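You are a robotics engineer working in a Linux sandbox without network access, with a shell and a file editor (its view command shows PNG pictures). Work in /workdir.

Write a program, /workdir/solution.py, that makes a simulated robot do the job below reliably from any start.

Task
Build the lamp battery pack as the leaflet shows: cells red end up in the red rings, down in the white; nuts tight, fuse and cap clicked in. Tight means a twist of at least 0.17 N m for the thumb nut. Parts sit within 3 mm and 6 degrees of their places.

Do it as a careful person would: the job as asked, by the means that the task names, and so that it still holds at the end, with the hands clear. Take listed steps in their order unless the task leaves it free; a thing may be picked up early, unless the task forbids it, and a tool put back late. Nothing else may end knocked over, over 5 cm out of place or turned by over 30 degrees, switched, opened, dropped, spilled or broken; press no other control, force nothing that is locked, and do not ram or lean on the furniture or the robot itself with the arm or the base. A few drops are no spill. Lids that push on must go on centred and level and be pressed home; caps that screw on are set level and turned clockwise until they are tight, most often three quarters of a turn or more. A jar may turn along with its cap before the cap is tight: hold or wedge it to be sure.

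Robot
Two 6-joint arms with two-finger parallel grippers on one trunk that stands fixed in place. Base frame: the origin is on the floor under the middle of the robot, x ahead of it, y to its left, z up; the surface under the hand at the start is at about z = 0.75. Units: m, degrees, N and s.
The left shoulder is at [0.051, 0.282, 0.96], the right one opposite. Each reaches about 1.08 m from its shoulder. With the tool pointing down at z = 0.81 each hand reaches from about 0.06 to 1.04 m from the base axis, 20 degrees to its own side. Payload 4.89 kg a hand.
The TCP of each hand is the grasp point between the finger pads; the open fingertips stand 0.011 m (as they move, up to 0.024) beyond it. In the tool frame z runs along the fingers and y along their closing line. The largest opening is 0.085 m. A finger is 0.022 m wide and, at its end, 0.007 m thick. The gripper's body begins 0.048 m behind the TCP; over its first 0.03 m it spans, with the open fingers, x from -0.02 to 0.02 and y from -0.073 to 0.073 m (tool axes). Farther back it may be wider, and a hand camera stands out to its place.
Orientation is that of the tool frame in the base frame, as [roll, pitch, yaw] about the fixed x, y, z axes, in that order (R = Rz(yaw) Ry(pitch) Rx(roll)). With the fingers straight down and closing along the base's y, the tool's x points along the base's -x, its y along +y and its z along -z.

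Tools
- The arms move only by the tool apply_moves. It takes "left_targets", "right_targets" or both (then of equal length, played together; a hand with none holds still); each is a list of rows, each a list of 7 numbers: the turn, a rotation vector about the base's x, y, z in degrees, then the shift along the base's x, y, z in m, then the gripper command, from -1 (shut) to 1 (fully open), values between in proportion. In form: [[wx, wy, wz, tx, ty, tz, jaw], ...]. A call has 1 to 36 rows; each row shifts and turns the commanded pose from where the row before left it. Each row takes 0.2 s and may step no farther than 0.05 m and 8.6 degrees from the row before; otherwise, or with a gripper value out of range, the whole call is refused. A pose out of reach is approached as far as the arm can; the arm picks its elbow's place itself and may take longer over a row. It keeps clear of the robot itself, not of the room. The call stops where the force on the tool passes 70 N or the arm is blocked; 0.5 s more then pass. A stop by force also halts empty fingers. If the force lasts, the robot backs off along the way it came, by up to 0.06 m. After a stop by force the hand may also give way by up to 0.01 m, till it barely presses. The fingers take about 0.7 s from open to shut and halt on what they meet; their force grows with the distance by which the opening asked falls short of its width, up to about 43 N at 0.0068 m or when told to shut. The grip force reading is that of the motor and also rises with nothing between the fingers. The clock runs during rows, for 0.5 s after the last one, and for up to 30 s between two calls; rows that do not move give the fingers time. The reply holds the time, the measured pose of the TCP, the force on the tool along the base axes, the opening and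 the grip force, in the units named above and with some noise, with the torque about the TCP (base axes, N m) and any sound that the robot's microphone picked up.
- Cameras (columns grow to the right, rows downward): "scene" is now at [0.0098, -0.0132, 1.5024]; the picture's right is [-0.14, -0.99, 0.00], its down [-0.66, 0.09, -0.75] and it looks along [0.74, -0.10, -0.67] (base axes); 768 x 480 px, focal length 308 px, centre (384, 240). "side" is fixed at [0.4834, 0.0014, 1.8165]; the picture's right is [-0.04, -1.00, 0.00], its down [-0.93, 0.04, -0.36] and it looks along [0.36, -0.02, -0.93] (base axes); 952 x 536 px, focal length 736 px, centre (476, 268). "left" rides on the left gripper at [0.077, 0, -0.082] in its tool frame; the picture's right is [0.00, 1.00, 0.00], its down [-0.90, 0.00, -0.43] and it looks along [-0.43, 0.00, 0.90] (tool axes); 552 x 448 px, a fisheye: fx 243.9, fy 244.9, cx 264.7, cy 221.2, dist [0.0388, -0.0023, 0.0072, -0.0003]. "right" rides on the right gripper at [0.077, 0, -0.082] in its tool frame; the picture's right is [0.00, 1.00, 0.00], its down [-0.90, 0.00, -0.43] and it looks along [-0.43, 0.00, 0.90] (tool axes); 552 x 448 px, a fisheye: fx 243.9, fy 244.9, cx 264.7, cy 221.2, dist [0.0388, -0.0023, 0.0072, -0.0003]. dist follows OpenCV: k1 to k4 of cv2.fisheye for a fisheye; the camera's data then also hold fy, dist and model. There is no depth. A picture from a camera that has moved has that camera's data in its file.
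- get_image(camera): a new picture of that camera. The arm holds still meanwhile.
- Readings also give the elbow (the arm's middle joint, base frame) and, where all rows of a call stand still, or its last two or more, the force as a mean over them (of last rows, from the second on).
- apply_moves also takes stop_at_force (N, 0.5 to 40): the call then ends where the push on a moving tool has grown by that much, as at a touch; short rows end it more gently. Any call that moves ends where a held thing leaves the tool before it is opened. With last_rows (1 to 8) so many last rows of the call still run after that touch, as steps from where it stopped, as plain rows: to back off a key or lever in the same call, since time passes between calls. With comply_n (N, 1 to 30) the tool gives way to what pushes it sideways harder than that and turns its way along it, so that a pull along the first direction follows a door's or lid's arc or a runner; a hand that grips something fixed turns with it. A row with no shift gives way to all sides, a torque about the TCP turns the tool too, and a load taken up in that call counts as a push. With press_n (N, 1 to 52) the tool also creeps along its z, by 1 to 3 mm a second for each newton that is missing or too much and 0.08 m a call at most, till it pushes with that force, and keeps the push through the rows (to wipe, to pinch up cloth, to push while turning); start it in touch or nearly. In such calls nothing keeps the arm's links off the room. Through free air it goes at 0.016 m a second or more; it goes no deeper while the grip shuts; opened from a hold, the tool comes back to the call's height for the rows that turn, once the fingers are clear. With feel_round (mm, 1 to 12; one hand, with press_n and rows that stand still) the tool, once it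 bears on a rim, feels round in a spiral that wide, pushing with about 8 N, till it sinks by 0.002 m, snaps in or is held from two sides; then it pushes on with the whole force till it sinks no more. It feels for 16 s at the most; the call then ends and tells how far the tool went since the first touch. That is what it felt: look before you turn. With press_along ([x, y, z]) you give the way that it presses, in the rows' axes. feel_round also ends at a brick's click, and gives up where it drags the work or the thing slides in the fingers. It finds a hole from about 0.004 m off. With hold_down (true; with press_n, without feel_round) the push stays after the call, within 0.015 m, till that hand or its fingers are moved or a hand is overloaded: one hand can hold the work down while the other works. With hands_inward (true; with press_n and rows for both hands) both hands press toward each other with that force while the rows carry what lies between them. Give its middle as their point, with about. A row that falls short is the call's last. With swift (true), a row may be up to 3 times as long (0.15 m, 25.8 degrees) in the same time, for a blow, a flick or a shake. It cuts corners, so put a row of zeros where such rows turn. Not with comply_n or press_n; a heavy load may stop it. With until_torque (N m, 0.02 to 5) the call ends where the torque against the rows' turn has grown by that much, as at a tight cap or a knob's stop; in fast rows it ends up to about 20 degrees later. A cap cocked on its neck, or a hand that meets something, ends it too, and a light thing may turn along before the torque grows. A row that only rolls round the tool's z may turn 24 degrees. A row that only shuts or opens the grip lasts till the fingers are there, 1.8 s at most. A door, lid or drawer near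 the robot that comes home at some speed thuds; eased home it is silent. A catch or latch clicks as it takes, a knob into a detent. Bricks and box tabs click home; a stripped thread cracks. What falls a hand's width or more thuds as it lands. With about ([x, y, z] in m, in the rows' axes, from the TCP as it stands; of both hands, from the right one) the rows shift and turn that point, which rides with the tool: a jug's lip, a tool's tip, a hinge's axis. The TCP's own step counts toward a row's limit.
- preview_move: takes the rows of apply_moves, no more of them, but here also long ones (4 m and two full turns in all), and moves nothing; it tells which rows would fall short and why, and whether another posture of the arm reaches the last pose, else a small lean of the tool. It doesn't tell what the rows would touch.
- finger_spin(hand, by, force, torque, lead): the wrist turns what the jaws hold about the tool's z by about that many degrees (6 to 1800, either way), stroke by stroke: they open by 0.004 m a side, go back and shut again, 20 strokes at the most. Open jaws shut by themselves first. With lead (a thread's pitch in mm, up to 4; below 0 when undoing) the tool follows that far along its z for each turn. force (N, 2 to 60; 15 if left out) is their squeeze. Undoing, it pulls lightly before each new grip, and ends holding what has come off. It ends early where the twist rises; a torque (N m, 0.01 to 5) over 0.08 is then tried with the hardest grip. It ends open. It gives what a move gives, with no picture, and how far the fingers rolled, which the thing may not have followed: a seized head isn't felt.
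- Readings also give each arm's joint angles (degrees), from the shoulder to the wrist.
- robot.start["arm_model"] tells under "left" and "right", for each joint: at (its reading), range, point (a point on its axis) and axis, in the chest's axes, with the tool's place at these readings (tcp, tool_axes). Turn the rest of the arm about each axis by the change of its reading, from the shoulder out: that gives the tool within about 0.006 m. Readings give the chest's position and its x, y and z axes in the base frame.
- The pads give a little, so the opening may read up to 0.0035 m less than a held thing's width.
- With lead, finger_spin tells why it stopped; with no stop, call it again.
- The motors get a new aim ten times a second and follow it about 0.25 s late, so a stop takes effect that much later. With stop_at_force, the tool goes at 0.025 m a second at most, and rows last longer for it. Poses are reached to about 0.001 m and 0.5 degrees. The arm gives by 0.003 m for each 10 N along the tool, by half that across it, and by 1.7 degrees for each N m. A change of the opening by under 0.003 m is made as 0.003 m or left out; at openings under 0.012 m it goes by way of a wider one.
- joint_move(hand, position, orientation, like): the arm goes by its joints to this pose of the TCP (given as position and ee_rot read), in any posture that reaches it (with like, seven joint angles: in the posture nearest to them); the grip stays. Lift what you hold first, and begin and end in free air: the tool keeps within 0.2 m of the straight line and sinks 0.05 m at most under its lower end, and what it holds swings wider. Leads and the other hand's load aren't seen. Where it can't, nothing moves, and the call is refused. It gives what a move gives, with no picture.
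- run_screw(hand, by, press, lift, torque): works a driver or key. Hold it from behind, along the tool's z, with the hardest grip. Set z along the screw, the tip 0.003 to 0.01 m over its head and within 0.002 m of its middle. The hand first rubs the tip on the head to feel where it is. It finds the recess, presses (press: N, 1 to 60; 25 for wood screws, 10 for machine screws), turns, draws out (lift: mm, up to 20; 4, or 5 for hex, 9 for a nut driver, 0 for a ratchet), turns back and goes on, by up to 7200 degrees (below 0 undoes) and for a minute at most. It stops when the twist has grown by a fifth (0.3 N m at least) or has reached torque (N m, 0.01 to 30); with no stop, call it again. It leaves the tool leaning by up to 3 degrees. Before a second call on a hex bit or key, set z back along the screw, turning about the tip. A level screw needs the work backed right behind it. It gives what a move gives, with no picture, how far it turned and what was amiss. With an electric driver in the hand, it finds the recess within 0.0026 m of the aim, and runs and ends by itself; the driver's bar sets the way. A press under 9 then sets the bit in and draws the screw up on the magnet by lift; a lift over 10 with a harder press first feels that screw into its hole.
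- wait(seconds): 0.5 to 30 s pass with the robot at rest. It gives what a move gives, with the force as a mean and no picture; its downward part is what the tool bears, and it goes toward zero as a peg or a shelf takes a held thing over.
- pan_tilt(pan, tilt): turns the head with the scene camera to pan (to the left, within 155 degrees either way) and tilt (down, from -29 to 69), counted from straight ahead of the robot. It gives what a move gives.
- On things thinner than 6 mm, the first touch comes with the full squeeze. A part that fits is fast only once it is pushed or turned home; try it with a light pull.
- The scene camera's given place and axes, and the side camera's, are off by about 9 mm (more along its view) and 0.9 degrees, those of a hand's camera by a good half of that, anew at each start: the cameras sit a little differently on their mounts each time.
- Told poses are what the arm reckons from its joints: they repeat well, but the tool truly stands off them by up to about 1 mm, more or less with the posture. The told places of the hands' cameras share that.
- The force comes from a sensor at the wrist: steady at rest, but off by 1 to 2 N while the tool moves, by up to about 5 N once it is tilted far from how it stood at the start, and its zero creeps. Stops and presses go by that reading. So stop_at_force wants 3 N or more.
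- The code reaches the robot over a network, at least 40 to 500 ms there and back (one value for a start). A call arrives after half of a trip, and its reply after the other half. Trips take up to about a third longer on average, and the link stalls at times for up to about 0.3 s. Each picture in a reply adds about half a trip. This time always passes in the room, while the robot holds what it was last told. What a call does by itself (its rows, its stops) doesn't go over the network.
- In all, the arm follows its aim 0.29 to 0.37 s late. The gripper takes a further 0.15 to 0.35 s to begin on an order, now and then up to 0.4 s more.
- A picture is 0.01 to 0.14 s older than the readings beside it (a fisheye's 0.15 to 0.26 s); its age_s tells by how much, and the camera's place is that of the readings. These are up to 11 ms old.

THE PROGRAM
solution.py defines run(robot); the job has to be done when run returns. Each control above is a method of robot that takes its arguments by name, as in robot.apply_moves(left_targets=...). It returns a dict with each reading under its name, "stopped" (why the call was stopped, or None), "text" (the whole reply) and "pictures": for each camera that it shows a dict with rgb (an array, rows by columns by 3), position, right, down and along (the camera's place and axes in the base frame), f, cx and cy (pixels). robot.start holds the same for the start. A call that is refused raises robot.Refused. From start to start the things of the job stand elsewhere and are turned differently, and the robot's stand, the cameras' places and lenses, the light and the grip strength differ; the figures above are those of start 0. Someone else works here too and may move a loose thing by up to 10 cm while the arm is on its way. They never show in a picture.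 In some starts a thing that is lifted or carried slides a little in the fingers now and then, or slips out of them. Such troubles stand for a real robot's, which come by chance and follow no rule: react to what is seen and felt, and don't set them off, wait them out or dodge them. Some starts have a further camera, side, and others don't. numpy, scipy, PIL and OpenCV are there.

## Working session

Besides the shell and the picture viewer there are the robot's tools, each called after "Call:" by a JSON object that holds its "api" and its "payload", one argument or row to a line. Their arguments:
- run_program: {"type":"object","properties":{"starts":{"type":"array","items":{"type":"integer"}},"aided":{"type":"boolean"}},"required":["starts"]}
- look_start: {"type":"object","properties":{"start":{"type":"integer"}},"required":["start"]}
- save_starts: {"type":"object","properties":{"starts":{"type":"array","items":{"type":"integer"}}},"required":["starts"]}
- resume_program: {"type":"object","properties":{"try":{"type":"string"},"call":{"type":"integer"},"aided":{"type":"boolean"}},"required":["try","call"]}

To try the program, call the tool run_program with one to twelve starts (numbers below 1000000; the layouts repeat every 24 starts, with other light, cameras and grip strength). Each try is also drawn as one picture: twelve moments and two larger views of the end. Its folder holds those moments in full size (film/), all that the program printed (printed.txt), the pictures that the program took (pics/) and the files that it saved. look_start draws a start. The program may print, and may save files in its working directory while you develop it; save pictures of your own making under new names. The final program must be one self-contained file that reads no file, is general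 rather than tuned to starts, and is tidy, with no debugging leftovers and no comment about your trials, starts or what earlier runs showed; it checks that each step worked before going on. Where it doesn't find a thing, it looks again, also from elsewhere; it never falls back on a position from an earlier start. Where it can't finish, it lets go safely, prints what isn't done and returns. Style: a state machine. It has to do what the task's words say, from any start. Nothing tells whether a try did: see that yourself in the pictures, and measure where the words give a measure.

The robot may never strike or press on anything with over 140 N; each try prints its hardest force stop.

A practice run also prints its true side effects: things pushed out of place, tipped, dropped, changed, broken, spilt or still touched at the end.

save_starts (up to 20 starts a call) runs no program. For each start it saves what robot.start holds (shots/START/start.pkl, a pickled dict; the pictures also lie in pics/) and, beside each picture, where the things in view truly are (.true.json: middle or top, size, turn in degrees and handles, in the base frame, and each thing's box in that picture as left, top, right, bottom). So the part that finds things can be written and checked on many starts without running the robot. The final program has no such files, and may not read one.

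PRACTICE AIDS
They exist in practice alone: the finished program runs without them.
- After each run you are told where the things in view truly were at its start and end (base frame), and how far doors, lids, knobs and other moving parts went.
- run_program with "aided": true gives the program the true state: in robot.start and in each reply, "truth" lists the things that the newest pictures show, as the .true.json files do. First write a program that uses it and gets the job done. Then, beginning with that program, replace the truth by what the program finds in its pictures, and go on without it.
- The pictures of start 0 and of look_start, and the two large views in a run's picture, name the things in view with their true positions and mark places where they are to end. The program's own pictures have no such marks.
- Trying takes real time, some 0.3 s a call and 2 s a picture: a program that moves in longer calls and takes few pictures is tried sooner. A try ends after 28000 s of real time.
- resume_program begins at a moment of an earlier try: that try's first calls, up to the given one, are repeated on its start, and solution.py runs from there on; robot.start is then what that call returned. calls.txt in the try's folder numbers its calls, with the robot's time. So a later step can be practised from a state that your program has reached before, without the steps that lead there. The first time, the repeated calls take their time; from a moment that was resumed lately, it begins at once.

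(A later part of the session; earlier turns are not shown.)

```bash
cd /workdir && wc -l src/*.py dev/tail.py && cat src/70_job.py
```

```text
   198 src/10_geometry.py
   159 src/20_kit.py
    95 src/30_arm.py
   125 src/40_camera.py
   194 src/45_vision.py
   159 src/47_find.py
   222 src/50_hand.py
   240 src/60_plan.py
   528 src/70_job.py
    93 dev/tail.py
  2013 total
# --------------------------------------------------------------------------- the job

# Viewpoints for the left hand, mirrored for the right: x, y of the point looked at; yaw, tilt, distance.
FIRST_LOOKS = [(0.68, 0.1), (0.74, -0.05), (0.62, 0.25)]
HOLDER_TOUR = [(0, 0, 0, 0, 0.16), (0, 0, 50, 0, 0.12), (0, 0, 110, 0, 0.12), (0, 0, 90, -30, 0.14),
               (0, 0, -45, 25, 0.14), (0, 0, -80, 0, 0.12), (0, 0, -150, 0, 0.12)]
TABLE_TOUR = [(-0.17, 0.1, -40, 0, 0.2), (-0.17, 0.34, 30, 0, 0.2), (0, 0.4, 80, 5, 0.2), (0.04, 0.36, -70, 0, 0.2),
              (0.17, 0.3, 10, 30, 0.2), (0.06, 0.22, 0, 10, 0.2), (0.2, 0.12, -20, 35, 0.2)]
UNKNOWN_THINGS = box((-434, 170), 1220, (TABLE_LEVEL / MM, TALLEST / MM))
ANY_LEAFLET = box(20, 1220, (0, 302)).moved(pose((0.185, 0, TABLE_LEVEL), turn(EY, 30)))
# Spots at which a hole is tried, in millimetres: along the pads and across them.
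PECKS = [(0, 0), (1, 0), (-1, 0), (0, 0.8), (0, -0.8), (2, 0), (-2, 0), (0, 0), (1.2, 1), (-1.2, -1), (1.2, -1), (-1.2, 1)]
NUT_TORQUE, NUT_PITCH = 0.3, 1.0
MOST_SETBACKS, MOST_ROUNDS, MOST_SEARCHES = 10, 30, 3   # for each part


class Job:
    """The state machine. Each state is a method that returns the next state."""

    def __init__(self, robot):
        self.link = Link(robot)
        self.hands = [Hand(self.link, side) for side in SIDES]
        self.uncalibrated = list(self.hands)
        self.steps = leaflet_steps()
        self.seats = [seat for step in self.steps for seat in step]
        self.holder = Part(HOLDER, pose())
        self.backdrop = [ANY_LEAFLET]
        self.loose, self.views = [], []
        self.hand = self.hands[0]   # the hand at work
        self.transfer = None
        self.seat = None            # the seat that is worked on; None on the way to a resting place
        self.last_seen = None       # where a missing part was last known to be
        self.inspected = False
        self.setbacks = self.rounds = self.searches = self.progress = 0

    def run(self):
        state = self.calibrate
        while state:
            try:
                state = state()
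            except Setback as setback:
                print(f"Setback in {state.__name__}: {setback}")
                self.setbacks += 1
                state = self.recover if self.setbacks <= MOST_SETBACKS else self.finish

    # ---- what is known

    @property
    def pack(self):
        return [self.holder] + [seat.part for seat in self.seats if seat.part]

    @property
    def missing(self):
        known = [part.kind for part in self.loose + self.pack]
        return [kind for kind in KINDS for _ in range(kind.count - known.count(kind))]

    @property
    def least_met(self):
        """The share of a part's outline that one picture has to show; less once the part has often been looked for."""
        return 0.25 if self.rounds < 5 else 0.12

    def obstacles(self, *but):
        parts = [part for part in self.pack + self.loose if part not in but]
        return FIXTURES + self.backdrop + [solid for part in parts for solid in part.solids()]

    def planner(self, *ignored):
        trouble = self.setbacks + self.rounds // 5
        return Planner(self.hands, lambda part: self.obstacles(part, *ignored), min(1.5, 0.5 * trouble), trouble)

    def in_seat(self, seat, height=0.0):
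        """A part as it would stand in a seat, or some way above it."""
        return Part(seat.kind, shifted(self.holder.T @ seat.home, height * EZ))

    def in_place(self, seat, views):
        """How much of a fitted part's outline the pictures show where it belongs."""
        leeway = 0 if seat.fast else seat.engaged / 2
        seen = Part(seat.kind, seat.part.T)
        met = fit(seen, views, self.obstacles(seat.part), (1, 1, 1 + leeway / MM), 1.5, (3, 2))
        return met if mismatch(seen.T, seat.part.T)[0] < 3 * MM + leeway else 0.0

    def assign(self, seat, part, fast):
        """Books a loose part as being in a seat."""
        self.loose = [other for other in self.loose if other is not part]
        seat.part, seat.fast = part, fast
        part.T = self.in_seat(seat, 0 if fast else seat.engaged / 2).nearest(part.T)

    def goal_pose(self, height):
        """The tool's pose that holds the load at some height above its seat or its resting place."""
        goal = self.transfer.goal
        goal = self.in_seat(self.seat, height).nearest(goal) if self.seat else shifted(goal, height * EZ)
        return goal @ inverse(self.hand.grip)

    @property
    def height(self):
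        """How far the load is above its seat or its resting place."""
        return self.hand.T[2, 3] - self.goal_pose(0)[2, 3]

    def lose(self, part):
        self.loose = [other for other in self.loose if other is not part]
        for seat in self.seats:
            seat.part = None if seat.part is part else seat.part
        self.last_seen = part.position

    def cross_check(self, views):
        """Strikes out the loose parts that these pictures show to be gone."""
        for part in self.loose:
            others = self.obstacles(part)
            near = [v for v in views if np.linalg.norm(v.eye - part.position) < 0.3 and v.sees(part.skin(), others).mean() > 0.5]
            if len(near) > 1 and max(evidence(part, [view], others)[1] for view in near) < 0.15:
                self.lose(part)

    def locate_pack(self, view):
        """Measures the pack, which has some play in its rails, by the cover or by the holder, if one is in full sight."""
        anchor = [self.holder, *(part for part in self.pack + [self.hand.load] if part and part.kind.wide)][-1]
        if anchor.kind is not PLATE and anchor is not self.hand.load:
            seen = Part(anchor.kind, inverse(self.holder.T) @ anchor.T)
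            fit(seen, [view], self.obstacles(anchor), (1.2, 1.2, 0.4), (0.05, 0.05, 0.8), (4, 2))
            change = seen.T @ inverse(anchor.T)
            for part in self.pack:
                part.T = change @ part.T

    def locate_load(self, view):
        """Measures how the held part lies in the fingers."""
        hand, part = self.hand, self.hand.load
        expected = Part(part.kind, hand.T @ hand.settled)
        part.T = track(expected, view, self.obstacles(part), hand.T[:3, 1])
        hand.grip = inverse(hand.T) @ part.T
        if mismatch(part.T, expected.T)[0] > 1.5 * MM:
            hand.settled = hand.grip

    # ---- moves that several states share

    def park(self, hand):
        T = inverse(hand.jig) @ pose((0.4, 0.5 * hand.sign, 1.08), tool_rotation(0))
        if mismatch(hand.T, T)[0] > 0.03:
            hand.travel(T, self.obstacles())

    def take_turn(self, hand):
        """Makes a hand the one at work, and takes the other out of its way."""
        self.hand = hand
        for other in self.hands:
            if other is not hand:
                self.park(other)

    def tour(self, hand, stops):
        """Pictures from some viewpoints, of which those out of reach are left out."""
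        self.take_turn(hand)
        views = []
        for x, y, yaw, tilt, distance in stops:
            point = np.array([x, y * hand.sign, BOARD_LEVEL if x or y else 0])
            T = hand.viewpoint(point, yaw * hand.sign, tilt, distance, self.obstacles() + [UNKNOWN_THINGS])
            if T is not None:
                if hand.T[2, 3] < 0.11:
                    hand.travel(shifted(hand.T, (0.13 - hand.T[2, 3]) * (EZ + 0.3 * hand.homeward(hand.T[:3, 3]))), self.obstacles())
                hand.travel(T, self.obstacles() + [UNKNOWN_THINGS], FULL_OPENING)
                views.append(hand.look())
        return views

    def align(self, height):
        """Measures the load and the pack in one picture, and brings the load over its seat."""
        hand, seat = self.hand, self.seat
        view = hand.look()
        self.locate_load(view)
        self.locate_pack(view)
        if hand.room(self.goal_pose(seat.engaged - MM), hand.opening, self.obstacles(hand.load)) < -2 * MM:
            raise Setback(f"the {seat.kind.name} can't be fitted as it now lies in the fingers")
        hand.home_in(self.goal_pose(height))

    def feel(self, spread):
        """Lowers a wide part over the studs, feeling round where they meet it; tells whether it is home."""
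        hand, before = self.hand, np.inf
        hand.lower(self.goal_pose(-3 * MM), 1.5 * MM)
        while self.seat.engaged <= self.height < before - 2 * MM:
            before = self.height
            hand.push_down(10, feel_round=round(2 * spread))
            hand.check_load()
        return self.height < self.seat.engaged

    def peck(self, spread):
        """Lowers a small part at one spot after another until it goes into its hole; tells whether it is in."""
        hand, seat, rim = self.hand, self.seat, None
        for along, across in PECKS:
            offset = turn(EZ, heading(hand.T[:3, 1])) @ (across, along, 0) * spread * MM
            if rim is not None:
                hand.go([shifted(hand.T, 3 * MM * EZ), shifted(self.goal_pose(self.height + 3 * MM), offset)])
            deep = shifted(self.goal_pose(seat.short - 3 * MM), offset)
            hand.lower(deep, 1.5 * MM)
            rim = max(rim or 0, self.height)
            if seat.kind in SNAPPING and self.height < max(seat.engaged, rim - 1.6 * MM):
                hand.press_home()
                hand.check_load()
                return self.link.clicked or self.height < seat.engaged / 2
            if self.height < seat.engaged:
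                if self.height > seat.short + 3 * MM:   # it rubs on its way in
                    hand.lower(deep, 1.5 * MM)
                return True
        return False

    def come_above(self, tool_sets, width):
        """Brings a hand above one of the tool poses, from the earliest set that a hand can reach, and returns that pose."""
        for tools, hand in itertools.product(tool_sets, sorted(self.hands, key=lambda hand: hand is not self.hand)):
            k = stance(hand, tools, width, self.obstacles(self.seat.part), 0.03)[1]
            if k is not None:
                self.take_turn(hand)
                hand.travel(shifted(tools[k], 0.03 * EZ), self.obstacles(), opening_for(width))
                before = self.in_seat(self.seat).position
                self.locate_pack(hand.look())
                return shifted(tools[k], self.in_seat(self.seat).position - before)
        raise Setback(f"no hand reaches the {self.seat.kind.name}")

    # ---- the states

    def calibrate(self):
        """Finds the holder with a hand's camera, calibrates the camera on it and looks over that side of the table."""
        hand = self.uncalibrated[0]
        self.take_turn(hand)
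        for x, y in FIRST_LOOKS:
            T = inverse(hand.jig) @ pose((x, y * hand.sign, 0.98), tool_rotation(0, 10))
            hand.travel(T, self.obstacles() + [UNKNOWN_THINGS], FULL_OPENING)
            if find_holder(hand.look()):
                break
        else:
            raise Setback("the holder is not in sight")
        views = self.tour(hand, [(x, y, yaw + 12 * self.setbacks, *rest) for x, y, yaw, *rest in HOLDER_TOUR])
        if not calibrate(hand, views):
            raise Setback(f"the {hand.side} camera's pictures of the holder disagree")
        self.views += views + self.tour(hand, TABLE_TOUR)
        self.uncalibrated.remove(hand)
        return self.calibrate if self.uncalibrated else self.survey

    def survey(self):
        """Finds the leaflet and all the loose parts in pictures of the whole table."""
        views, self.views, self.loose = self.views, [], []
        if self.backdrop[0] is ANY_LEAFLET and (leaflet := find_leaflet(views, FIXTURES + self.holder.solids())):
            self.backdrop = leaflet.solids()
        self.loose = discover(self.missing, views, self.obstacles())
        return self.choose

    def search(self):
        """Looks for missing parts: first about the place where one was last seen, then everywhere."""
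        if self.last_seen is None:
            self.searches += 1
            shift, self.views = 0.04 * (self.searches - 2), []
            for hand in self.hands:
                stops = [(x + shift, y + shift, yaw + 20 * self.searches, *rest) for x, y, yaw, *rest in TABLE_TOUR]
                self.views += self.tour(hand, HOLDER_TOUR[::3] + stops)
            return self.survey
        spot, self.last_seen = self.last_seen, None
        hand = min(self.hands, key=lambda hand: np.linalg.norm(hand.shoulder - spot))
        outward, tilt = heading(-hand.homeward(spot)) * hand.sign, 30 * ramp(spot[0], -0.05, 0.2)
        views = self.tour(hand, [(spot[0], spot[1] * hand.sign + 1e-6, outward + yaw, tilt + more, 0.19)
                                 for yaw, more in ((-100, -tilt), (-45, 10), (0, 0), (45, 10), (100, -tilt))])
        self.cross_check(views)
        self.last_seen = None
        region = np.clip([spot - (0.16, 0.16, 1), spot + (0.16, 0.16, 1)], *WHOLE_TABLE)
        self.loose += discover(self.missing, views, self.obstacles(), region)
        return self.choose

    def choose(self):
        """Decides what comes next in the leaflet's first unfinished step."""
        done = sum(seat.done for seat in self.seats)
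        if done > self.progress:
            self.progress, self.setbacks, self.rounds = done, 0, 0
        self.rounds += 1
        seats = next(filter(None, ([seat for seat in step if not seat.done] for step in self.steps)), None)
        if seats is None or self.rounds > MOST_ROUNDS:
            return self.finish
        if not self.missing:
            self.searches = 0
        elif self.searches < MOST_SEARCHES:
            return self.search
        kind = seats[0].kind
        if kind is PLATE and not self.inspected:
            return self.inspect
        parts = sorted((part for part in self.loose if part.kind is kind), key=lambda part: np.linalg.norm(part.position))
        for self.seat in seats:
            if self.seat.part:
                return self.tighten if kind is NUT else self.press
            for part in parts:   # one that was in doubt may have been found in its seat after all
                distance, angle = mismatch(part.T, self.in_seat(self.seat).nearest(part.T))
                if distance < min(self.seat.engaged, 8 * MM) and angle < 12:
                    self.assign(self.seat, part, kind not in (*SNAPPING, NUT))
                    return self.choose
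        if not parts:
            print(f"No {kind.name} was found.")
            return self.finish
        parts = [part for part in parts if (np.abs(part.position[:2]) < HOLDER.main.half[:2]).all()] or parts
        homes = [self.in_seat(seat, seat.short) for seat in seats]
        self.transfer = self.plan(parts, Site([T for home in homes for T in home.equivalents()], seats[0].rim, seats[0].rise - seats[0].short))
        self.seat = next((seat for seat, home in zip(seats, homes) if mismatch(home.T, self.transfer.goal)[0] < MM), None)
        self.transfer.part.T = self.transfer.start
        return self.approach

    def plan(self, parts, goal):
        """A transfer that brings one of the parts to the goal, or nearer to it, or clears the way for that."""
        planner = self.planner()
        for upset in range(3):   # the parts that need the least turning over come first
            batch = [part for part in parts if round(1 - part.axis @ goal.poses[0][:3, 2]) == upset]
            for way, part in itertools.product((planner.direct, planner.roundabout), batch):
                if transfer := way(part, goal):
                    return transfer
        for part in parts:
            if part.kind is CIRCUIT and abs(part.axis[2]) < 0.05 and (transfer := planner.over_edge(part, goal)):
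                return transfer

            def nearness(other):
                return clearance(np.array([part.position, goal.poses[0][:3, 3]]), other.solids(), 1) - other.kind.radius

            for other in sorted((other for other in self.loose if other is not part), key=nearness)[:3]:
                without = self.planner(other)
                if (without.direct(part, goal) or without.roundabout(part, goal)) and (transfer := planner.aside(other)):
                    return transfer
            if transfer := planner.into_the_open(part):
                return transfer
        raise Setback(f"no way to fit a {parts[0].kind.name}")

    def approach(self):
        """Measures the part from two sides, ending right above it."""
        transfer = self.transfer
        hand, part, solids = transfer.hand, transfer.part, self.obstacles()
        self.take_turn(hand)
        hover = shifted(part.T @ transfer.hold, HOVER * EZ)
        rolled = (shifted(hover, up * EZ) @ pose(rotation=turn(EZ, sign * roll))
                  for roll in (85, 60, 40) for up in (0.01, 0.03) for sign in (1, -1))
        views = []
        for T in [*itertools.islice((T for T in rolled if hand.room(T, transfer.opening, solids) > 0.012), 1), hover]:
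            hand.travel(T, solids, transfer.opening)
            views.append(hand.look())
        self.cross_check(views)
        others = self.obstacles(part)
        if refit(part, views, others, 3) < 1.6 * self.least_met or fit(Part(part.kind, part.T), views[-1:], others, 1, 1) < self.least_met:
            self.lose(part)
        distance, angle = mismatch(part.T, transfer.start)
        if self.missing and self.searches < MOST_SEARCHES or part not in self.loose or distance > 4 * MM or angle > 6:
            return self.choose   # things are not where they were
        self.views = views
        return self.drag if transfer.drags else self.grasp

    def drag(self):
        """Slides a part that can't be pinched where it lies to a better place, and has it looked for there."""
        transfer, hand, part = self.transfer, self.hand, self.transfer.part
        top, depth = part.T @ transfer.hold, np.ptp(part.skin()[:, 2]) / 2 + 4 * MM
        hand.home_in(shifted(top, HOVER * EZ))
        if hand.lower(shifted(top, -depth * EZ), 2 * MM, 3) < depth + 4 * MM:
            end = transfer.goal @ transfer.hold
            hand.follow(between(hand.T, shifted(end, (hand.T - end)[2, 3] * EZ), 2 * MM), press_n=4, press_along=DOWN)
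            part.T = transfer.goal
        hand.rise(0.04)
        self.lose(part)
        return self.choose

    def grasp(self):
        """Lowers the fingers round the part, looks once more, shuts them and lifts it clear."""
        transfer, hand, part = self.transfer, self.hand, self.transfer.part
        hand.home_in(shifted(part.T @ transfer.hold, HOVER * EZ))
        left = hand.lower(part.T @ transfer.hold)
        if left > 3 * MM:
            self.lose(part)
            raise Setback(f"the fingers met something on their way down to the {part.kind.name}")
        view = hand.look()
        if fit(Part(part.kind, part.T), [view], self.obstacles(part), 1, 1) < self.least_met:
            self.lose(part)
            raise Setback(f"the {part.kind.name} is not between the fingers")
        fit(part, self.views + [view], self.obstacles(part), 1, (0.3, 0.3, 1) if part.lean < 2 else 2, (3, 2))
        target = part.T @ transfer.hold
        hand.home_in(shifted(target, max(0, hand.T[2, 3] - target[2, 3]) * EZ) if left > MM else target)
        if np.ptp(part.skin()[:, 2]) < 8 * MM:   # a flat thing is taken with the fingertips on the ground
            hand.lower(shifted(target, -2.5 * MM * EZ), MM, 3)

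        hand.set_opening(0)
        if abs(hand.opening - transfer.width) > min(2 * MM + 0.04 * transfer.width, 0.7 * transfer.width):
            hand.set_opening(transfer.opening)
            self.lose(part)
            raise Setback(f"the fingers missed the {part.kind.name}")
        hand.load, hand.pinched = part, hand.opening
        hand.grip = hand.settled = squared(inverse(hand.T) @ part.T, transfer.hold)
        hand.rise(0.035)
        return self.carry

    def carry(self):
        """Takes the load to a place above its goal."""
        self.locate_load(self.hand.look())
        self.hand.travel(self.goal_pose(self.seat.rise if self.seat else 0.02), self.obstacles(self.hand.load))
        return self.insert if self.seat else self.set_down

    def set_down(self):
        """Lowers the load onto its resting place until the table bears it."""
        self.locate_load(self.hand.look())
        self.hand.home_in(self.goal_pose(10 * MM))
        self.hand.lower(self.goal_pose(-5 * MM), 1.2 * MM, 3.5)
        return self.release

    def insert(self):
        """Brings the load into its seat, and presses a snapping part home."""
        hand, seat = self.hand, self.seat
        self.link.sounds = ""
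        enter = self.feel if seat.kind.wide else self.peck
        for spread in (1, 1.5, 2):
            self.align(seat.rise)
            if hand.lower(self.goal_pose(seat.lead + 6 * MM)) < 2 * MM:
                self.align(seat.lead + 4 * MM)
                if enter(spread):
                    return self.release
            hand.rise(seat.rise - self.height)
        raise Setback(f"the {seat.kind.name} does not go into its seat")

    def release(self):
        """Opens the fingers and draws them off upwards."""
        hand, part, seat = self.hand, self.hand.load, self.seat
        hand.load = None
        hand.set_opening(self.transfer.opening)
        if seat:
            self.assign(seat, part, self.link.clicked if part.kind in SNAPPING else part.kind is not NUT)
            self.inspected = False
        hand.rise(0.03)
        return self.verify if seat else self.choose

    def verify(self):
        """Checks in a picture that the part is in its seat."""
        view = self.hand.look()
        self.locate_pack(view)
        return self.choose if self.in_place(self.seat, [view]) > 0.3 else self.inspect

    def inspect(self):
        """Looks from three sides at the fitted parts that no later one hides."""
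        views = self.tour(self.hand, HOLDER_TOUR[::3])
        self.locate_pack(views[0])
        self.inspected = True
        for seat in reversed([seat for seat in self.seats if seat.part]):
            if self.in_place(seat, views) < 0.4:
                self.lose(seat.part)
            if seat.kind.wide:
                break
        return self.choose

    def press(self):
        """Presses the fuse or the cap with shut fingertips until it clicks."""
        seat = self.seat
        top = self.in_seat(seat).position + seat.kind.skin[:, 2].max() * EZ
        T = self.come_above(([pose(top + aside * R[:, 0] - fingertip_reach(0) * R[:, 2], R)
                              for R in (tool_rotation(yaw, tilt) for yaw in range(0, 360, 30))]
                             for tilt in (0, 8, 16) for aside in (0, 6 * MM, -6 * MM)), 0.0)
        self.link.sounds = ""
        self.hand.home_in(shifted(T, 0.015 * EZ))
        self.hand.lower(shifted(T, -3 * MM * EZ), 2 * MM)
        self.hand.press_home()
        self.assign(seat, seat.part, self.link.clicked or abs(self.hand.T[2, 3] - T[2, 3]) < 2 * MM)
        self.hand.rise(0.035)
        return self.verify

    def tighten(self):
        """Spins a nut down its stud until it is tight. That may ease the other nut, which is then tried again."""
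        seat, width = self.seat, 2 * NUT.main.half[0]
        tcp = self.in_seat(seat).position + (fingertip_reach(width) - 2 * MM) * EZ
        T = self.come_above([[pose(tcp, tool_rotation(yaw)) for yaw in range(0, 360, 30)]], width)
        hand, rolled = self.hand, 0.0
        hand.home_in(shifted(T, 0.025 * EZ))
        if hand.lower(T) < 3 * MM:
            for _ in range(6):
                reply = self.link.call("finger_spin", hand=hand.side, by=1800, torque=NUT_TORQUE, lead=NUT_PITCH)
                rolled += float(reply.get("fingers rolled", 400))
                hand.asked = opening_for(width)
                if reply["stopped"]:
                    self.assign(seat, seat.part, "torque asked for" in reply["stopped"])
                    break
                hand.home_in(shifted(hand.T, (T - hand.T)[2, 3] * EZ))
        hand.set_opening(opening_for(width))
        hand.rise(0.03)
        if not seat.fast:
            self.lose(seat.part)
            raise Setback("the thumb nut does not get tight")
        for other in self.seats:
            if other.kind is NUT and other is not seat and rolled > 360:
                other.fast = False
        return self.verify

    def recover(self):
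        """Takes stock after a setback: a part that has fallen is looked for, one that is still held is put down."""
        hand = self.hand
        if self.uncalibrated:
            return self.calibrate
        if hand.load is not None:
            hand.follow([], rest=3)
            if not hand.emptied:
                return self.stow
            self.lose(hand.load)
            hand.load = None
        if hand.room(hand.T, hand.opening, self.obstacles()) < 5 * MM or hand.T[2, 3] < 0.04:
            hand.rise(0.04)
        return self.choose

    def stow(self):
        """Carries a load that can't be fitted as it is held to a resting place, or back to where it was taken."""
        transfer, hand, part, planner = self.transfer, self.hand, self.hand.load, self.planner()
        hand.rise(0.03)
        transfer.goal, self.seat = transfer.start, None
        for rest in planner.resting_places(part):
            poses = [T for T in planner.widened(part, rest).poses if angle_between((T @ inverse(hand.grip))[:3, 2], -EZ) < STEEPEST_TILT]
            k = stance(hand, [shifted(T, 2 * MM * EZ) @ inverse(hand.grip) for T in poses], transfer.width, self.obstacles(part))[1]
            if k is not None:
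                transfer.goal = poses[k]
                break
        return self.carry

    def finish(self):
        """Lets go of what is still held, takes the hands clear and reports."""
        for hand in sorted(self.hands, key=lambda hand: hand is not self.hand):
            try:
                if hand.load is not None:
                    hand.load = None
                    hand.lower(shifted(hand.T, (TABLE_LEVEL - hand.T[2, 3]) * EZ))
                    hand.set_opening(opening_for(hand.pinched))
                    hand.rise(0.05)
                self.park(hand)
            except Setback as setback:
                print(f"The {hand.side} hand stays where it is: {setback}")
        undone = [seat.kind.name for seat in self.seats if not seat.done]
        print("Not done: " + ", ".join(undone) if undone else "The pack is complete.")


def squared(grip, hold):
    """A part's pose in the tool's frame once the shutting pads have centred and squared its handle."""
    grip = pose(grip[:3, 3], swing(grip[:3, :3] @ hold[:3, 1], EY) @ grip[:3, :3])
    return shifted(grip, -transform(grip, hold[:3, 3])[1] * EY)


def run(robot):
    Job(robot).run()
```

```bash
cd /workdir && cat src/10_geometry.py src/20_kit.py
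```

```text
"""Builds the lamp battery pack with two arms and their hand cameras.

The hand cameras are calibrated on the holder's rings and every loose part is found
in their pictures. A state machine then takes the parts in the leaflet's order: it
plans a transfer (straight to the seat, or by way of a resting place where the part
is stood up or passed to the other hand), picks, checks the grip, places and verifies.
Lengths are in metres, angles in degrees, forces in newtons.
"""
import functools
import itertools
import math
from dataclasses import dataclass

import cv2
import numpy as np
from scipy import ndimage
from scipy.optimize import least_squares
from scipy.spatial.transform import Rotation

# --------------------------------------------------------------------------- geometry

MM = 0.001
EX, EY, EZ = np.eye(3)
inverse = np.linalg.inv


def cross(a, b):
    return np.array([a[1] * b[2] - a[2] * b[1], a[2] * b[0] - a[0] * b[2], a[0] * b[1] - a[1] * b[0]])


def unit(v):
    v = np.asarray(v, float)
    return v / (np.linalg.norm(v, axis=-1, keepdims=True) + 1e-12)


def turn(axis, degrees):
    return cv2.Rodrigues(np.asarray(axis, float) * math.radians(degrees))[0]


def pose(position=(0, 0, 0), rotation=None):
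    T = np.identity(4)
    T[:3, 3] = position
    if rotation is not None:
        T[:3, :3] = rotation
    return T


def transform(T, points):
    return np.asarray(points, float) @ T[:3, :3].T + T[:3, 3]


def shifted(T, offset):
    return pose(T[:3, 3] + offset, T[:3, :3])


def angle_between(a, b):
    return math.degrees(math.acos(np.clip(unit(a) @ unit(b), -1, 1)))


def heading(v):
    return math.degrees(math.atan2(v[1], v[0]))


def level(degrees):
    """The level unit vector with this heading."""
    return turn(EZ, degrees) @ EX


def swing(a, b):
    """The shortest rotation that takes the unit vector a to the unit vector b; they must not be opposite."""
    skew = np.outer(b, a) - np.outer(a, b)
    return np.identity(3) + skew + skew @ skew / (1 + a @ b)


def rotation_vector(R):
    return np.degrees(Rotation.from_matrix(R).as_rotvec())


def mismatch(A, B):
    """The distance and the angle between two poses."""
    return np.linalg.norm(A[:3, 3] - B[:3, 3]), np.linalg.norm(rotation_vector(A[:3, :3] @ B[:3, :3].T))


@dataclass
class Solid:
    """A box or an upright cylinder in its own frame T, in one colour."""
    T: np.ndarray
    half: np.ndarray
    round: bool = False
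    paint: str = ""

    def bounds(self):
        reach = np.abs(self.T[:3, :3]) @ self.half
        return np.array([self.T[:3, 3] - reach, self.T[:3, 3] + reach])

    def moved(self, T):
        return Solid(T @ self.T, self.half, self.round, self.paint)

    def turned(self, axis, degrees):
        return self.moved(pose(rotation=turn(axis, degrees)))

    def grown(self, by):
        return Solid(self.T, np.maximum(self.half + by, 1e-6), self.round, self.paint)

    def distance(self, points):
        """Signed distance of points from the surface."""
        x, y, z = np.abs(self.T[:3, :3].T @ (points - self.T[:3, 3]).T)
        gaps = [np.hypot(x, y) - self.half[0]] if self.round else [x - self.half[0], y - self.half[1]]
        gaps = np.array(gaps + [z - self.half[2]])
        return np.sqrt((np.maximum(gaps, 0) ** 2).sum(0)) + np.minimum(gaps.max(0), 0)

    def hit(self, origin, rays):
        """How far unit rays from one origin go before they enter; infinite for a miss."""
        o = (origin - self.T[:3, 3]) @ self.T[:3, :3]
        d = self.T[:3, :3].T @ rays.T + 1e-12
        middle, spread = -o[:, None] / d, self.half[:, None] / np.abs(d)
        if self.round:
            square = d[0] ** 2 + d[1] ** 2
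            middle[:2] = -(o[:2] @ d[:2]) / square
            spread[:2] = np.sqrt(np.maximum(middle[0] ** 2 - (o[:2] @ o[:2] - self.half[0] ** 2) / square, 0))
        near, far = (middle - spread).max(0), (middle + spread).min(0)
        return np.where((near < far) & (near > 0), near, np.inf)

    def skin(self, spacing):
        """Points spread over the surface."""
        ticks = [np.linspace(-h, h, int(math.ceil(2 * h / spacing)) + 1) for h in self.half]
        if self.round:
            count = max(8, int(2 * math.pi * self.half[0] / spacing))
            rim = [level(a) * self.half[0] for a in np.arange(count) * 360 / count]
            points = np.array([p + z * EZ for z in ticks[2] for p in rim])
        else:
            points = np.array(list(itertools.product(*ticks)))
            points = points[(np.abs(points) >= self.half - 1e-9).any(1)]
        return transform(self.T, points)

    def outline(self, eye, spacing):
        """Points on the edges, and on a cylinder's limbs as seen from the eye, with their directions."""
        ticks = [np.arange(-n, n + 1) * h / (n + 0.7) for h, n in zip(self.half, (self.half // spacing).astype(int))]
        ends = (self.half[2], -self.half[2]) if self.half[2] > 0.1 * MM else (self.half[2],)
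        lines = []
        if self.round:
            angles = np.linspace(0, 2 * math.pi, max(12, int(2 * math.pi * self.half[0] / spacing)), endpoint=False)
            out = np.stack([np.cos(angles), np.sin(angles), 0 * angles], 1)
            lines += [(out * self.half[0] + z * EZ, np.cross(EZ, out)) for z in ends]
            seen_from = transform(inverse(self.T), eye)
            aside = math.degrees(math.acos(min(1, self.half[0] / (math.hypot(*seen_from[:2]) + 1e-9))))
            corners = [level(heading(seen_from) + a) * self.half[0] for a in (aside, -aside)]
        else:
            corners = [self.half * (a, b, 0) for a in (1, -1) for b in (1, -1)]
            for z, sign, (k, along) in itertools.product(ends, (1, -1), ((0, EX), (1, EY))):
                lines.append((np.outer(ticks[k], along) + sign * self.half * (EX + EY - along) + z * EZ, along))
        if len(ends) == 2:
            lines += [(np.outer(ticks[2], EZ) + corner, EZ) for corner in corners]
        points = np.concatenate([p for p, _ in lines])
        tangents = np.concatenate([np.broadcast_to(t, p.shape) for p, t in lines])
        return transform(self.T, points), tangents @ self.T[:3, :3].T


def box(x, y, z, paint=""):
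    """A box from its three spans in millimetres; a single number is a centred size."""
    spans = np.array([(-s / 2, s / 2) if np.isscalar(s) else sorted(s) for s in (x, y, z)]) * MM
    return Solid(pose(spans.mean(1)), (spans[:, 1] - spans[:, 0]) / 2, False, paint)


def rod(diameter, z, paint="", at=(0, 0)):
    """An upright cylinder, in millimetres."""
    solid = box(diameter, diameter, z, paint).moved(pose((at[0] * MM, at[1] * MM, 0)))
    solid.round = True
    return solid


def clearance(points, solids, least=0.05):
    """The least distance from any of the points to any of the solids, up to a limit."""
    bounds = np.array([solid.bounds for solid in solids])
    gaps = np.maximum(bounds[:, 0] - points.max(0), points.min(0) - bounds[:, 1]).max(1)
    for k in np.argsort(gaps):
        if gaps[k] >= max(least, 0):
            break
        least = min(least, solids[k].distance(points).min())
    return least


def cast(solids, origin, rays):
    """For each unit ray the distance to the first solid it meets, and that solid's index (-1 for none)."""
    shape, rays = rays.shape[:-1], rays.reshape(-1, 3)
    depth, index = np.full(len(rays), np.inf), np.full(len(rays), -1)
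    ways = np.array([solid.T[:3, 3] for solid in solids]) - origin
    passing = (ways ** 2).sum(1) - np.array([solid.half @ solid.half for solid in solids])
    close = ways @ rays.T > np.where(passing > 0, np.sqrt(np.abs(passing)), -np.inf)[:, None]
    for k in np.flatnonzero(close.any(1)):
        near = np.flatnonzero(close[k])
        hit = solids[k].hit(origin, rays[near])
        first = hit < depth[near]
        depth[near[first]], index[near[first]] = hit[first], k
    return depth.reshape(shape), index.reshape(shape)


# --------------------------------------------------------------------------- the kit
# The jig's frame lies in the middle of the holder's top face: x across the holder,
# y along it towards the circuit board's slot, z up. Shapes are given in millimetres.

TABLE_HEIGHT = 0.75
TABLE_LEVEL, BOARD_LEVEL = -38 * MM, -26 * MM
RINGS = [(x, y, "red" if y in (36, -12) else "white") for x in (21, -21) for y in (36, 12, -12, -36)]
STUDS = (60, -60)
CHIPS = [((5, 15), (8, 17), "black"), ((-7, -1.5), (10.5, 15.5), "black"), ((-18, -12), (5, 19), "steel")]

FIXTURES = [
    box((-434, 400), 1220, (-80, -38)),                         # table
    box(330, 820, (-38, -26)),                                  # board
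    box((440, 600), 3000, (-700, 1500)),                        # wall
    box(104, 116, (-26, -18)), box(52, 212, (-26, -18)),        # holder's rails
    box((-2, 92), (168, 352), (-26, -8)),                       # cell tray
    box((-121, -59), (192, 208), (-26, -10)),                   # circuit board's stand
    box((-104.5, -75.5), (281.5, 298.5), (-26, -12)),           # fuse's stand
    box((-103.5, -76.5), (346.5, 373.5), (-26, -12)),           # cap's stand
    box((-115, -65), (-280, -160), (-26, -16)),                 # contact plate's stand
    *(rod(5, (-26, -16), at=(x, -325)) for x in (-70, -120))]   # nut pegs

UPRIGHT, INVERTED, LYING, SIDEWAYS = np.eye(3), turn(EX, 180), turn(EX, 90), turn(EY, 90)
QUARTER_ROLLS = [turn(EY, angle) for angle in (90, 180, 270)]
HALF_TURNS, ALL_TURNS = ([turn(EZ, yaw) for yaw in range(0, 360, step)] for step in (180, 15))


@dataclass(eq=False)
class Kind:
    """A sort of part. It is known by its first solid; z is up as it is fitted."""
    name: str
    solids: list
    count: int = 1
    symmetry: list = ()     # the rotations that leave it as it is
    handles: list = ()      # the solids by which it is pinched, across their own y
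    rests: tuple = ()       # the attitudes in which it may be put down
    attitudes: tuple = (UPRIGHT, LYING)     # those in which it may be found
    lookalikes: list = ()   # the turns about its first solid that leave it looking much the same
    marks: list = ()        # faint markings that tell its top from its bottom
    wide: bool = False      # it covers the pack, is held from above and is not looked for upside down

    def __post_init__(self):
        self.main = self.solids[0]
        self.handles = self.handles or [self.main]
        self.radius = max(np.linalg.norm(np.abs(s.T[:3, 3]) + s.half) for s in self.solids)
        self.spacing = np.clip(self.radius / 15, 1.5 * MM, 4 * MM)
        self.skin = np.concatenate([s.skin(max(6 * MM, self.radius / 10)) for s in self.solids])


HOLDER = Kind("holder", [
    box(76.4, 184, (-14, 0)), box(82, 190, (-26, -14)),
    *(rod(24.2, (0, 0.02), paint, (x, y)) for x, y, paint in RINGS),
    *(rod(19.2, (0, 0.04), "black", (x, y)) for x, y, _ in RINGS),
    box(49, (78.8, 81.2), (0, 0.04), "black"), box(15, (-81.6, -78.4), (0, 0.04), "black"),
    *(rod(6, (0, 79), at=(0, y)) for y in STUDS)])
LEAFLET = Kind("leaflet", [
    box((0, 0.2), 420, (5, 302), "white").turned(EY, 30),
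    box((0.2, 20), 420, (5, 302)).turned(EY, 30)])
CELL = Kind("cell", [
    rod(18, (-32, 20.2), "teal"), rod(18, (20.2, 31.2), "red"),
    rod(7.4, (31.2, 32.5), "steel"), rod(14.6, (-32.5, -32), "steel")],
    count=8, symmetry=ALL_TURNS, handles=[rod(18, (-32, 31))], rests=(UPRIGHT, INVERTED, LYING), lookalikes=[INVERTED])
CIRCUIT = Kind("circuit board", [box(48, 1.6, 56, "green")],
               symmetry=HALF_TURNS, rests=(turn(EZ, -90) @ LYING,), handles=[box(48, 1.6, 56), box(1.6, 48, 56).turned(EZ, 90)],
               lookalikes=QUARTER_ROLLS, marks=[box(x, (0.8, 0.9), z, paint).turned(EZ, yaw) for yaw in (0, 180) for x, z, paint in CHIPS])
FUSE = Kind("fuse", [
    box(19, 6, 15, "gold"), *(box(x, 2.4, (-15.5, -7.5), "steel") for x in ((2, 7), (-7, -2)))],
    symmetry=HALF_TURNS, rests=(LYING,), attitudes=(UPRIGHT, LYING, SIDEWAYS), lookalikes=QUARTER_ROLLS,
    handles=[box(6, 19, 15).turned(EZ, 90), box(14, (-15.5, 7.5), 2.4).turned(EX, 90)])
PLATE = Kind("contact plate", [
    box(14, 28, (0, 12), "knob"), box(66, 138, (-3, 0), "white"), *(rod(7.4, (0, 0.02), "black", (0, y)) for y in STUDS)],
    symmetry=HALF_TURNS, rests=(UPRIGHT,), attitudes=(UPRIGHT,), wide=True, handles=[box(28, 14, (0, 12)).turned(EZ, 90)])
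COVER = Kind("cover", [
    box(82, 190, 80, "orange"), rod(25, (40, 56), "black"), *(rod(7, (40, 40.02), "black", (0, y)) for y in STUDS)],
    symmetry=HALF_TURNS, rests=(UPRIGHT,), attitudes=(UPRIGHT,), wide=True, lookalikes=QUARTER_ROLLS,
    handles=[rod(25, (40, 56)).turned(EZ, yaw) for yaw in range(0, 180, 15)])
NUT = Kind("thumb nut", [rod(23.5, 12.4, "gold"), rod(20, 13, "gold"), rod(7.6, 13.04, "black")],
           count=2, symmetry=ALL_TURNS + [R @ INVERTED for R in ALL_TURNS], rests=(UPRIGHT, LYING),
           handles=[rod(23.5, 12.4), box(14, 13, 14).turned(EX, 90)])
CAP = Kind("socket cap", [rod(22, (-4.5, 2.8), "red"), rod(18, (-4, 4.5), "red"), rod(11, (-11, -4), "red")],
           symmetry=ALL_TURNS, rests=(INVERTED, turn(EX, 53)), lookalikes=[INVERTED])
KINDS = (COVER, PLATE, CELL, CIRCUIT, CAP, FUSE, NUT)
SNAPPING = (FUSE, CAP)
TALLEST = 82 * MM   # the level that no loose part and no stud rises above


@dataclass(eq=False)
class Part:
    kind: Kind
    T: np.ndarray

    @property
    def position(self):
        return self.T[:3, 3]

    @property
    def axis(self):
        return self.T[:3, 2]

    def solids(self):
        return [s.moved(self.T) for s in self.kind.solids]

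    def skin(self):
        return transform(self.T, self.kind.skin)

    def equivalents(self):
        """All the poses that put the part where it is."""
        T = self.T
        if self.kind.main.round:
            across = unit(cross(EZ, self.axis) if abs(self.axis[2]) < 0.99 else cross(self.axis, EX))
            T = pose(self.position, np.stack([cross(across, self.axis), across, self.axis], 1))
        return [T @ pose(rotation=R) for R in self.kind.symmetry]

    def nearest(self, T):
        """Of all the poses that put the part where it is, the one that is turned least from T."""
        return max(self.equivalents(), key=lambda S: np.trace(S[:3, :3].T @ T[:3, :3]))

    def levelled(self):
        """The nearest pose in which the part stands or lies flat."""
        R = self.T[:3, :3]
        ups = [EZ, -EZ] + ([unit(R[2] * (1, 1, 0))] if self.kind.main.round else [EX, -EX, EY, -EY])
        return pose(self.position, swing(R @ max(ups, key=lambda up: R[2] @ up), EZ) @ R)

    @property
    def lean(self):
        return mismatch(self.T, self.levelled())[1]


class Seat:
    """A part's place in the pack, given in millimetres from the holder's origin."""

    def __init__(self, kind, place, lead, rim, rise, engaged=3, short=0, attitude=UPRIGHT):
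        self.kind, self.home = kind, pose(np.array(place) * MM, attitude)
        self.lead = lead * MM       # how far above home the part meets its hole
        self.rim = rim * MM         # the level that the fingertips have to stay above
        self.rise = rise * MM       # how far above home the part is clear of its neighbours
        self.engaged = engaged * MM     # how near home it has to come to count as being in
        self.short = short * MM     # how far above home it is let go, to sink or be screwed down
        self.part = None
        self.fast = kind not in (*SNAPPING, NUT)

    @property
    def done(self):
        return self.part is not None and self.fast


def leaflet_steps():
    """The seats, step by step as the leaflet has them."""
    cells = [[Seat(CELL, (x, y, 12.5), 20, 0, 70, engaged=14, attitude=attitude) for x, y, paint in RINGS if paint == colour]
             for colour, attitude in (("red", UPRIGHT), ("white", INVERTED))]
    return [*cells,
            [Seat(CIRCUIT, (0, 80, 8), 20, 0, 38, engaged=13, short=4)],
            [Seat(FUSE, (0, -80, 7.5), 8, -3, 25, engaged=7)],
            [Seat(PLATE, (0, 0, 48), 34, 45, 50)],
            [Seat(COVER, (0, 0, 26), 16, 0, 105)],
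            [Seat(NUT, (0, y, 72.5), 13, 66, 42, engaged=9, short=6) for y in STUDS],
            [Seat(CAP, (0, 0, 87), 7, 82, 31, engaged=5)]]
```

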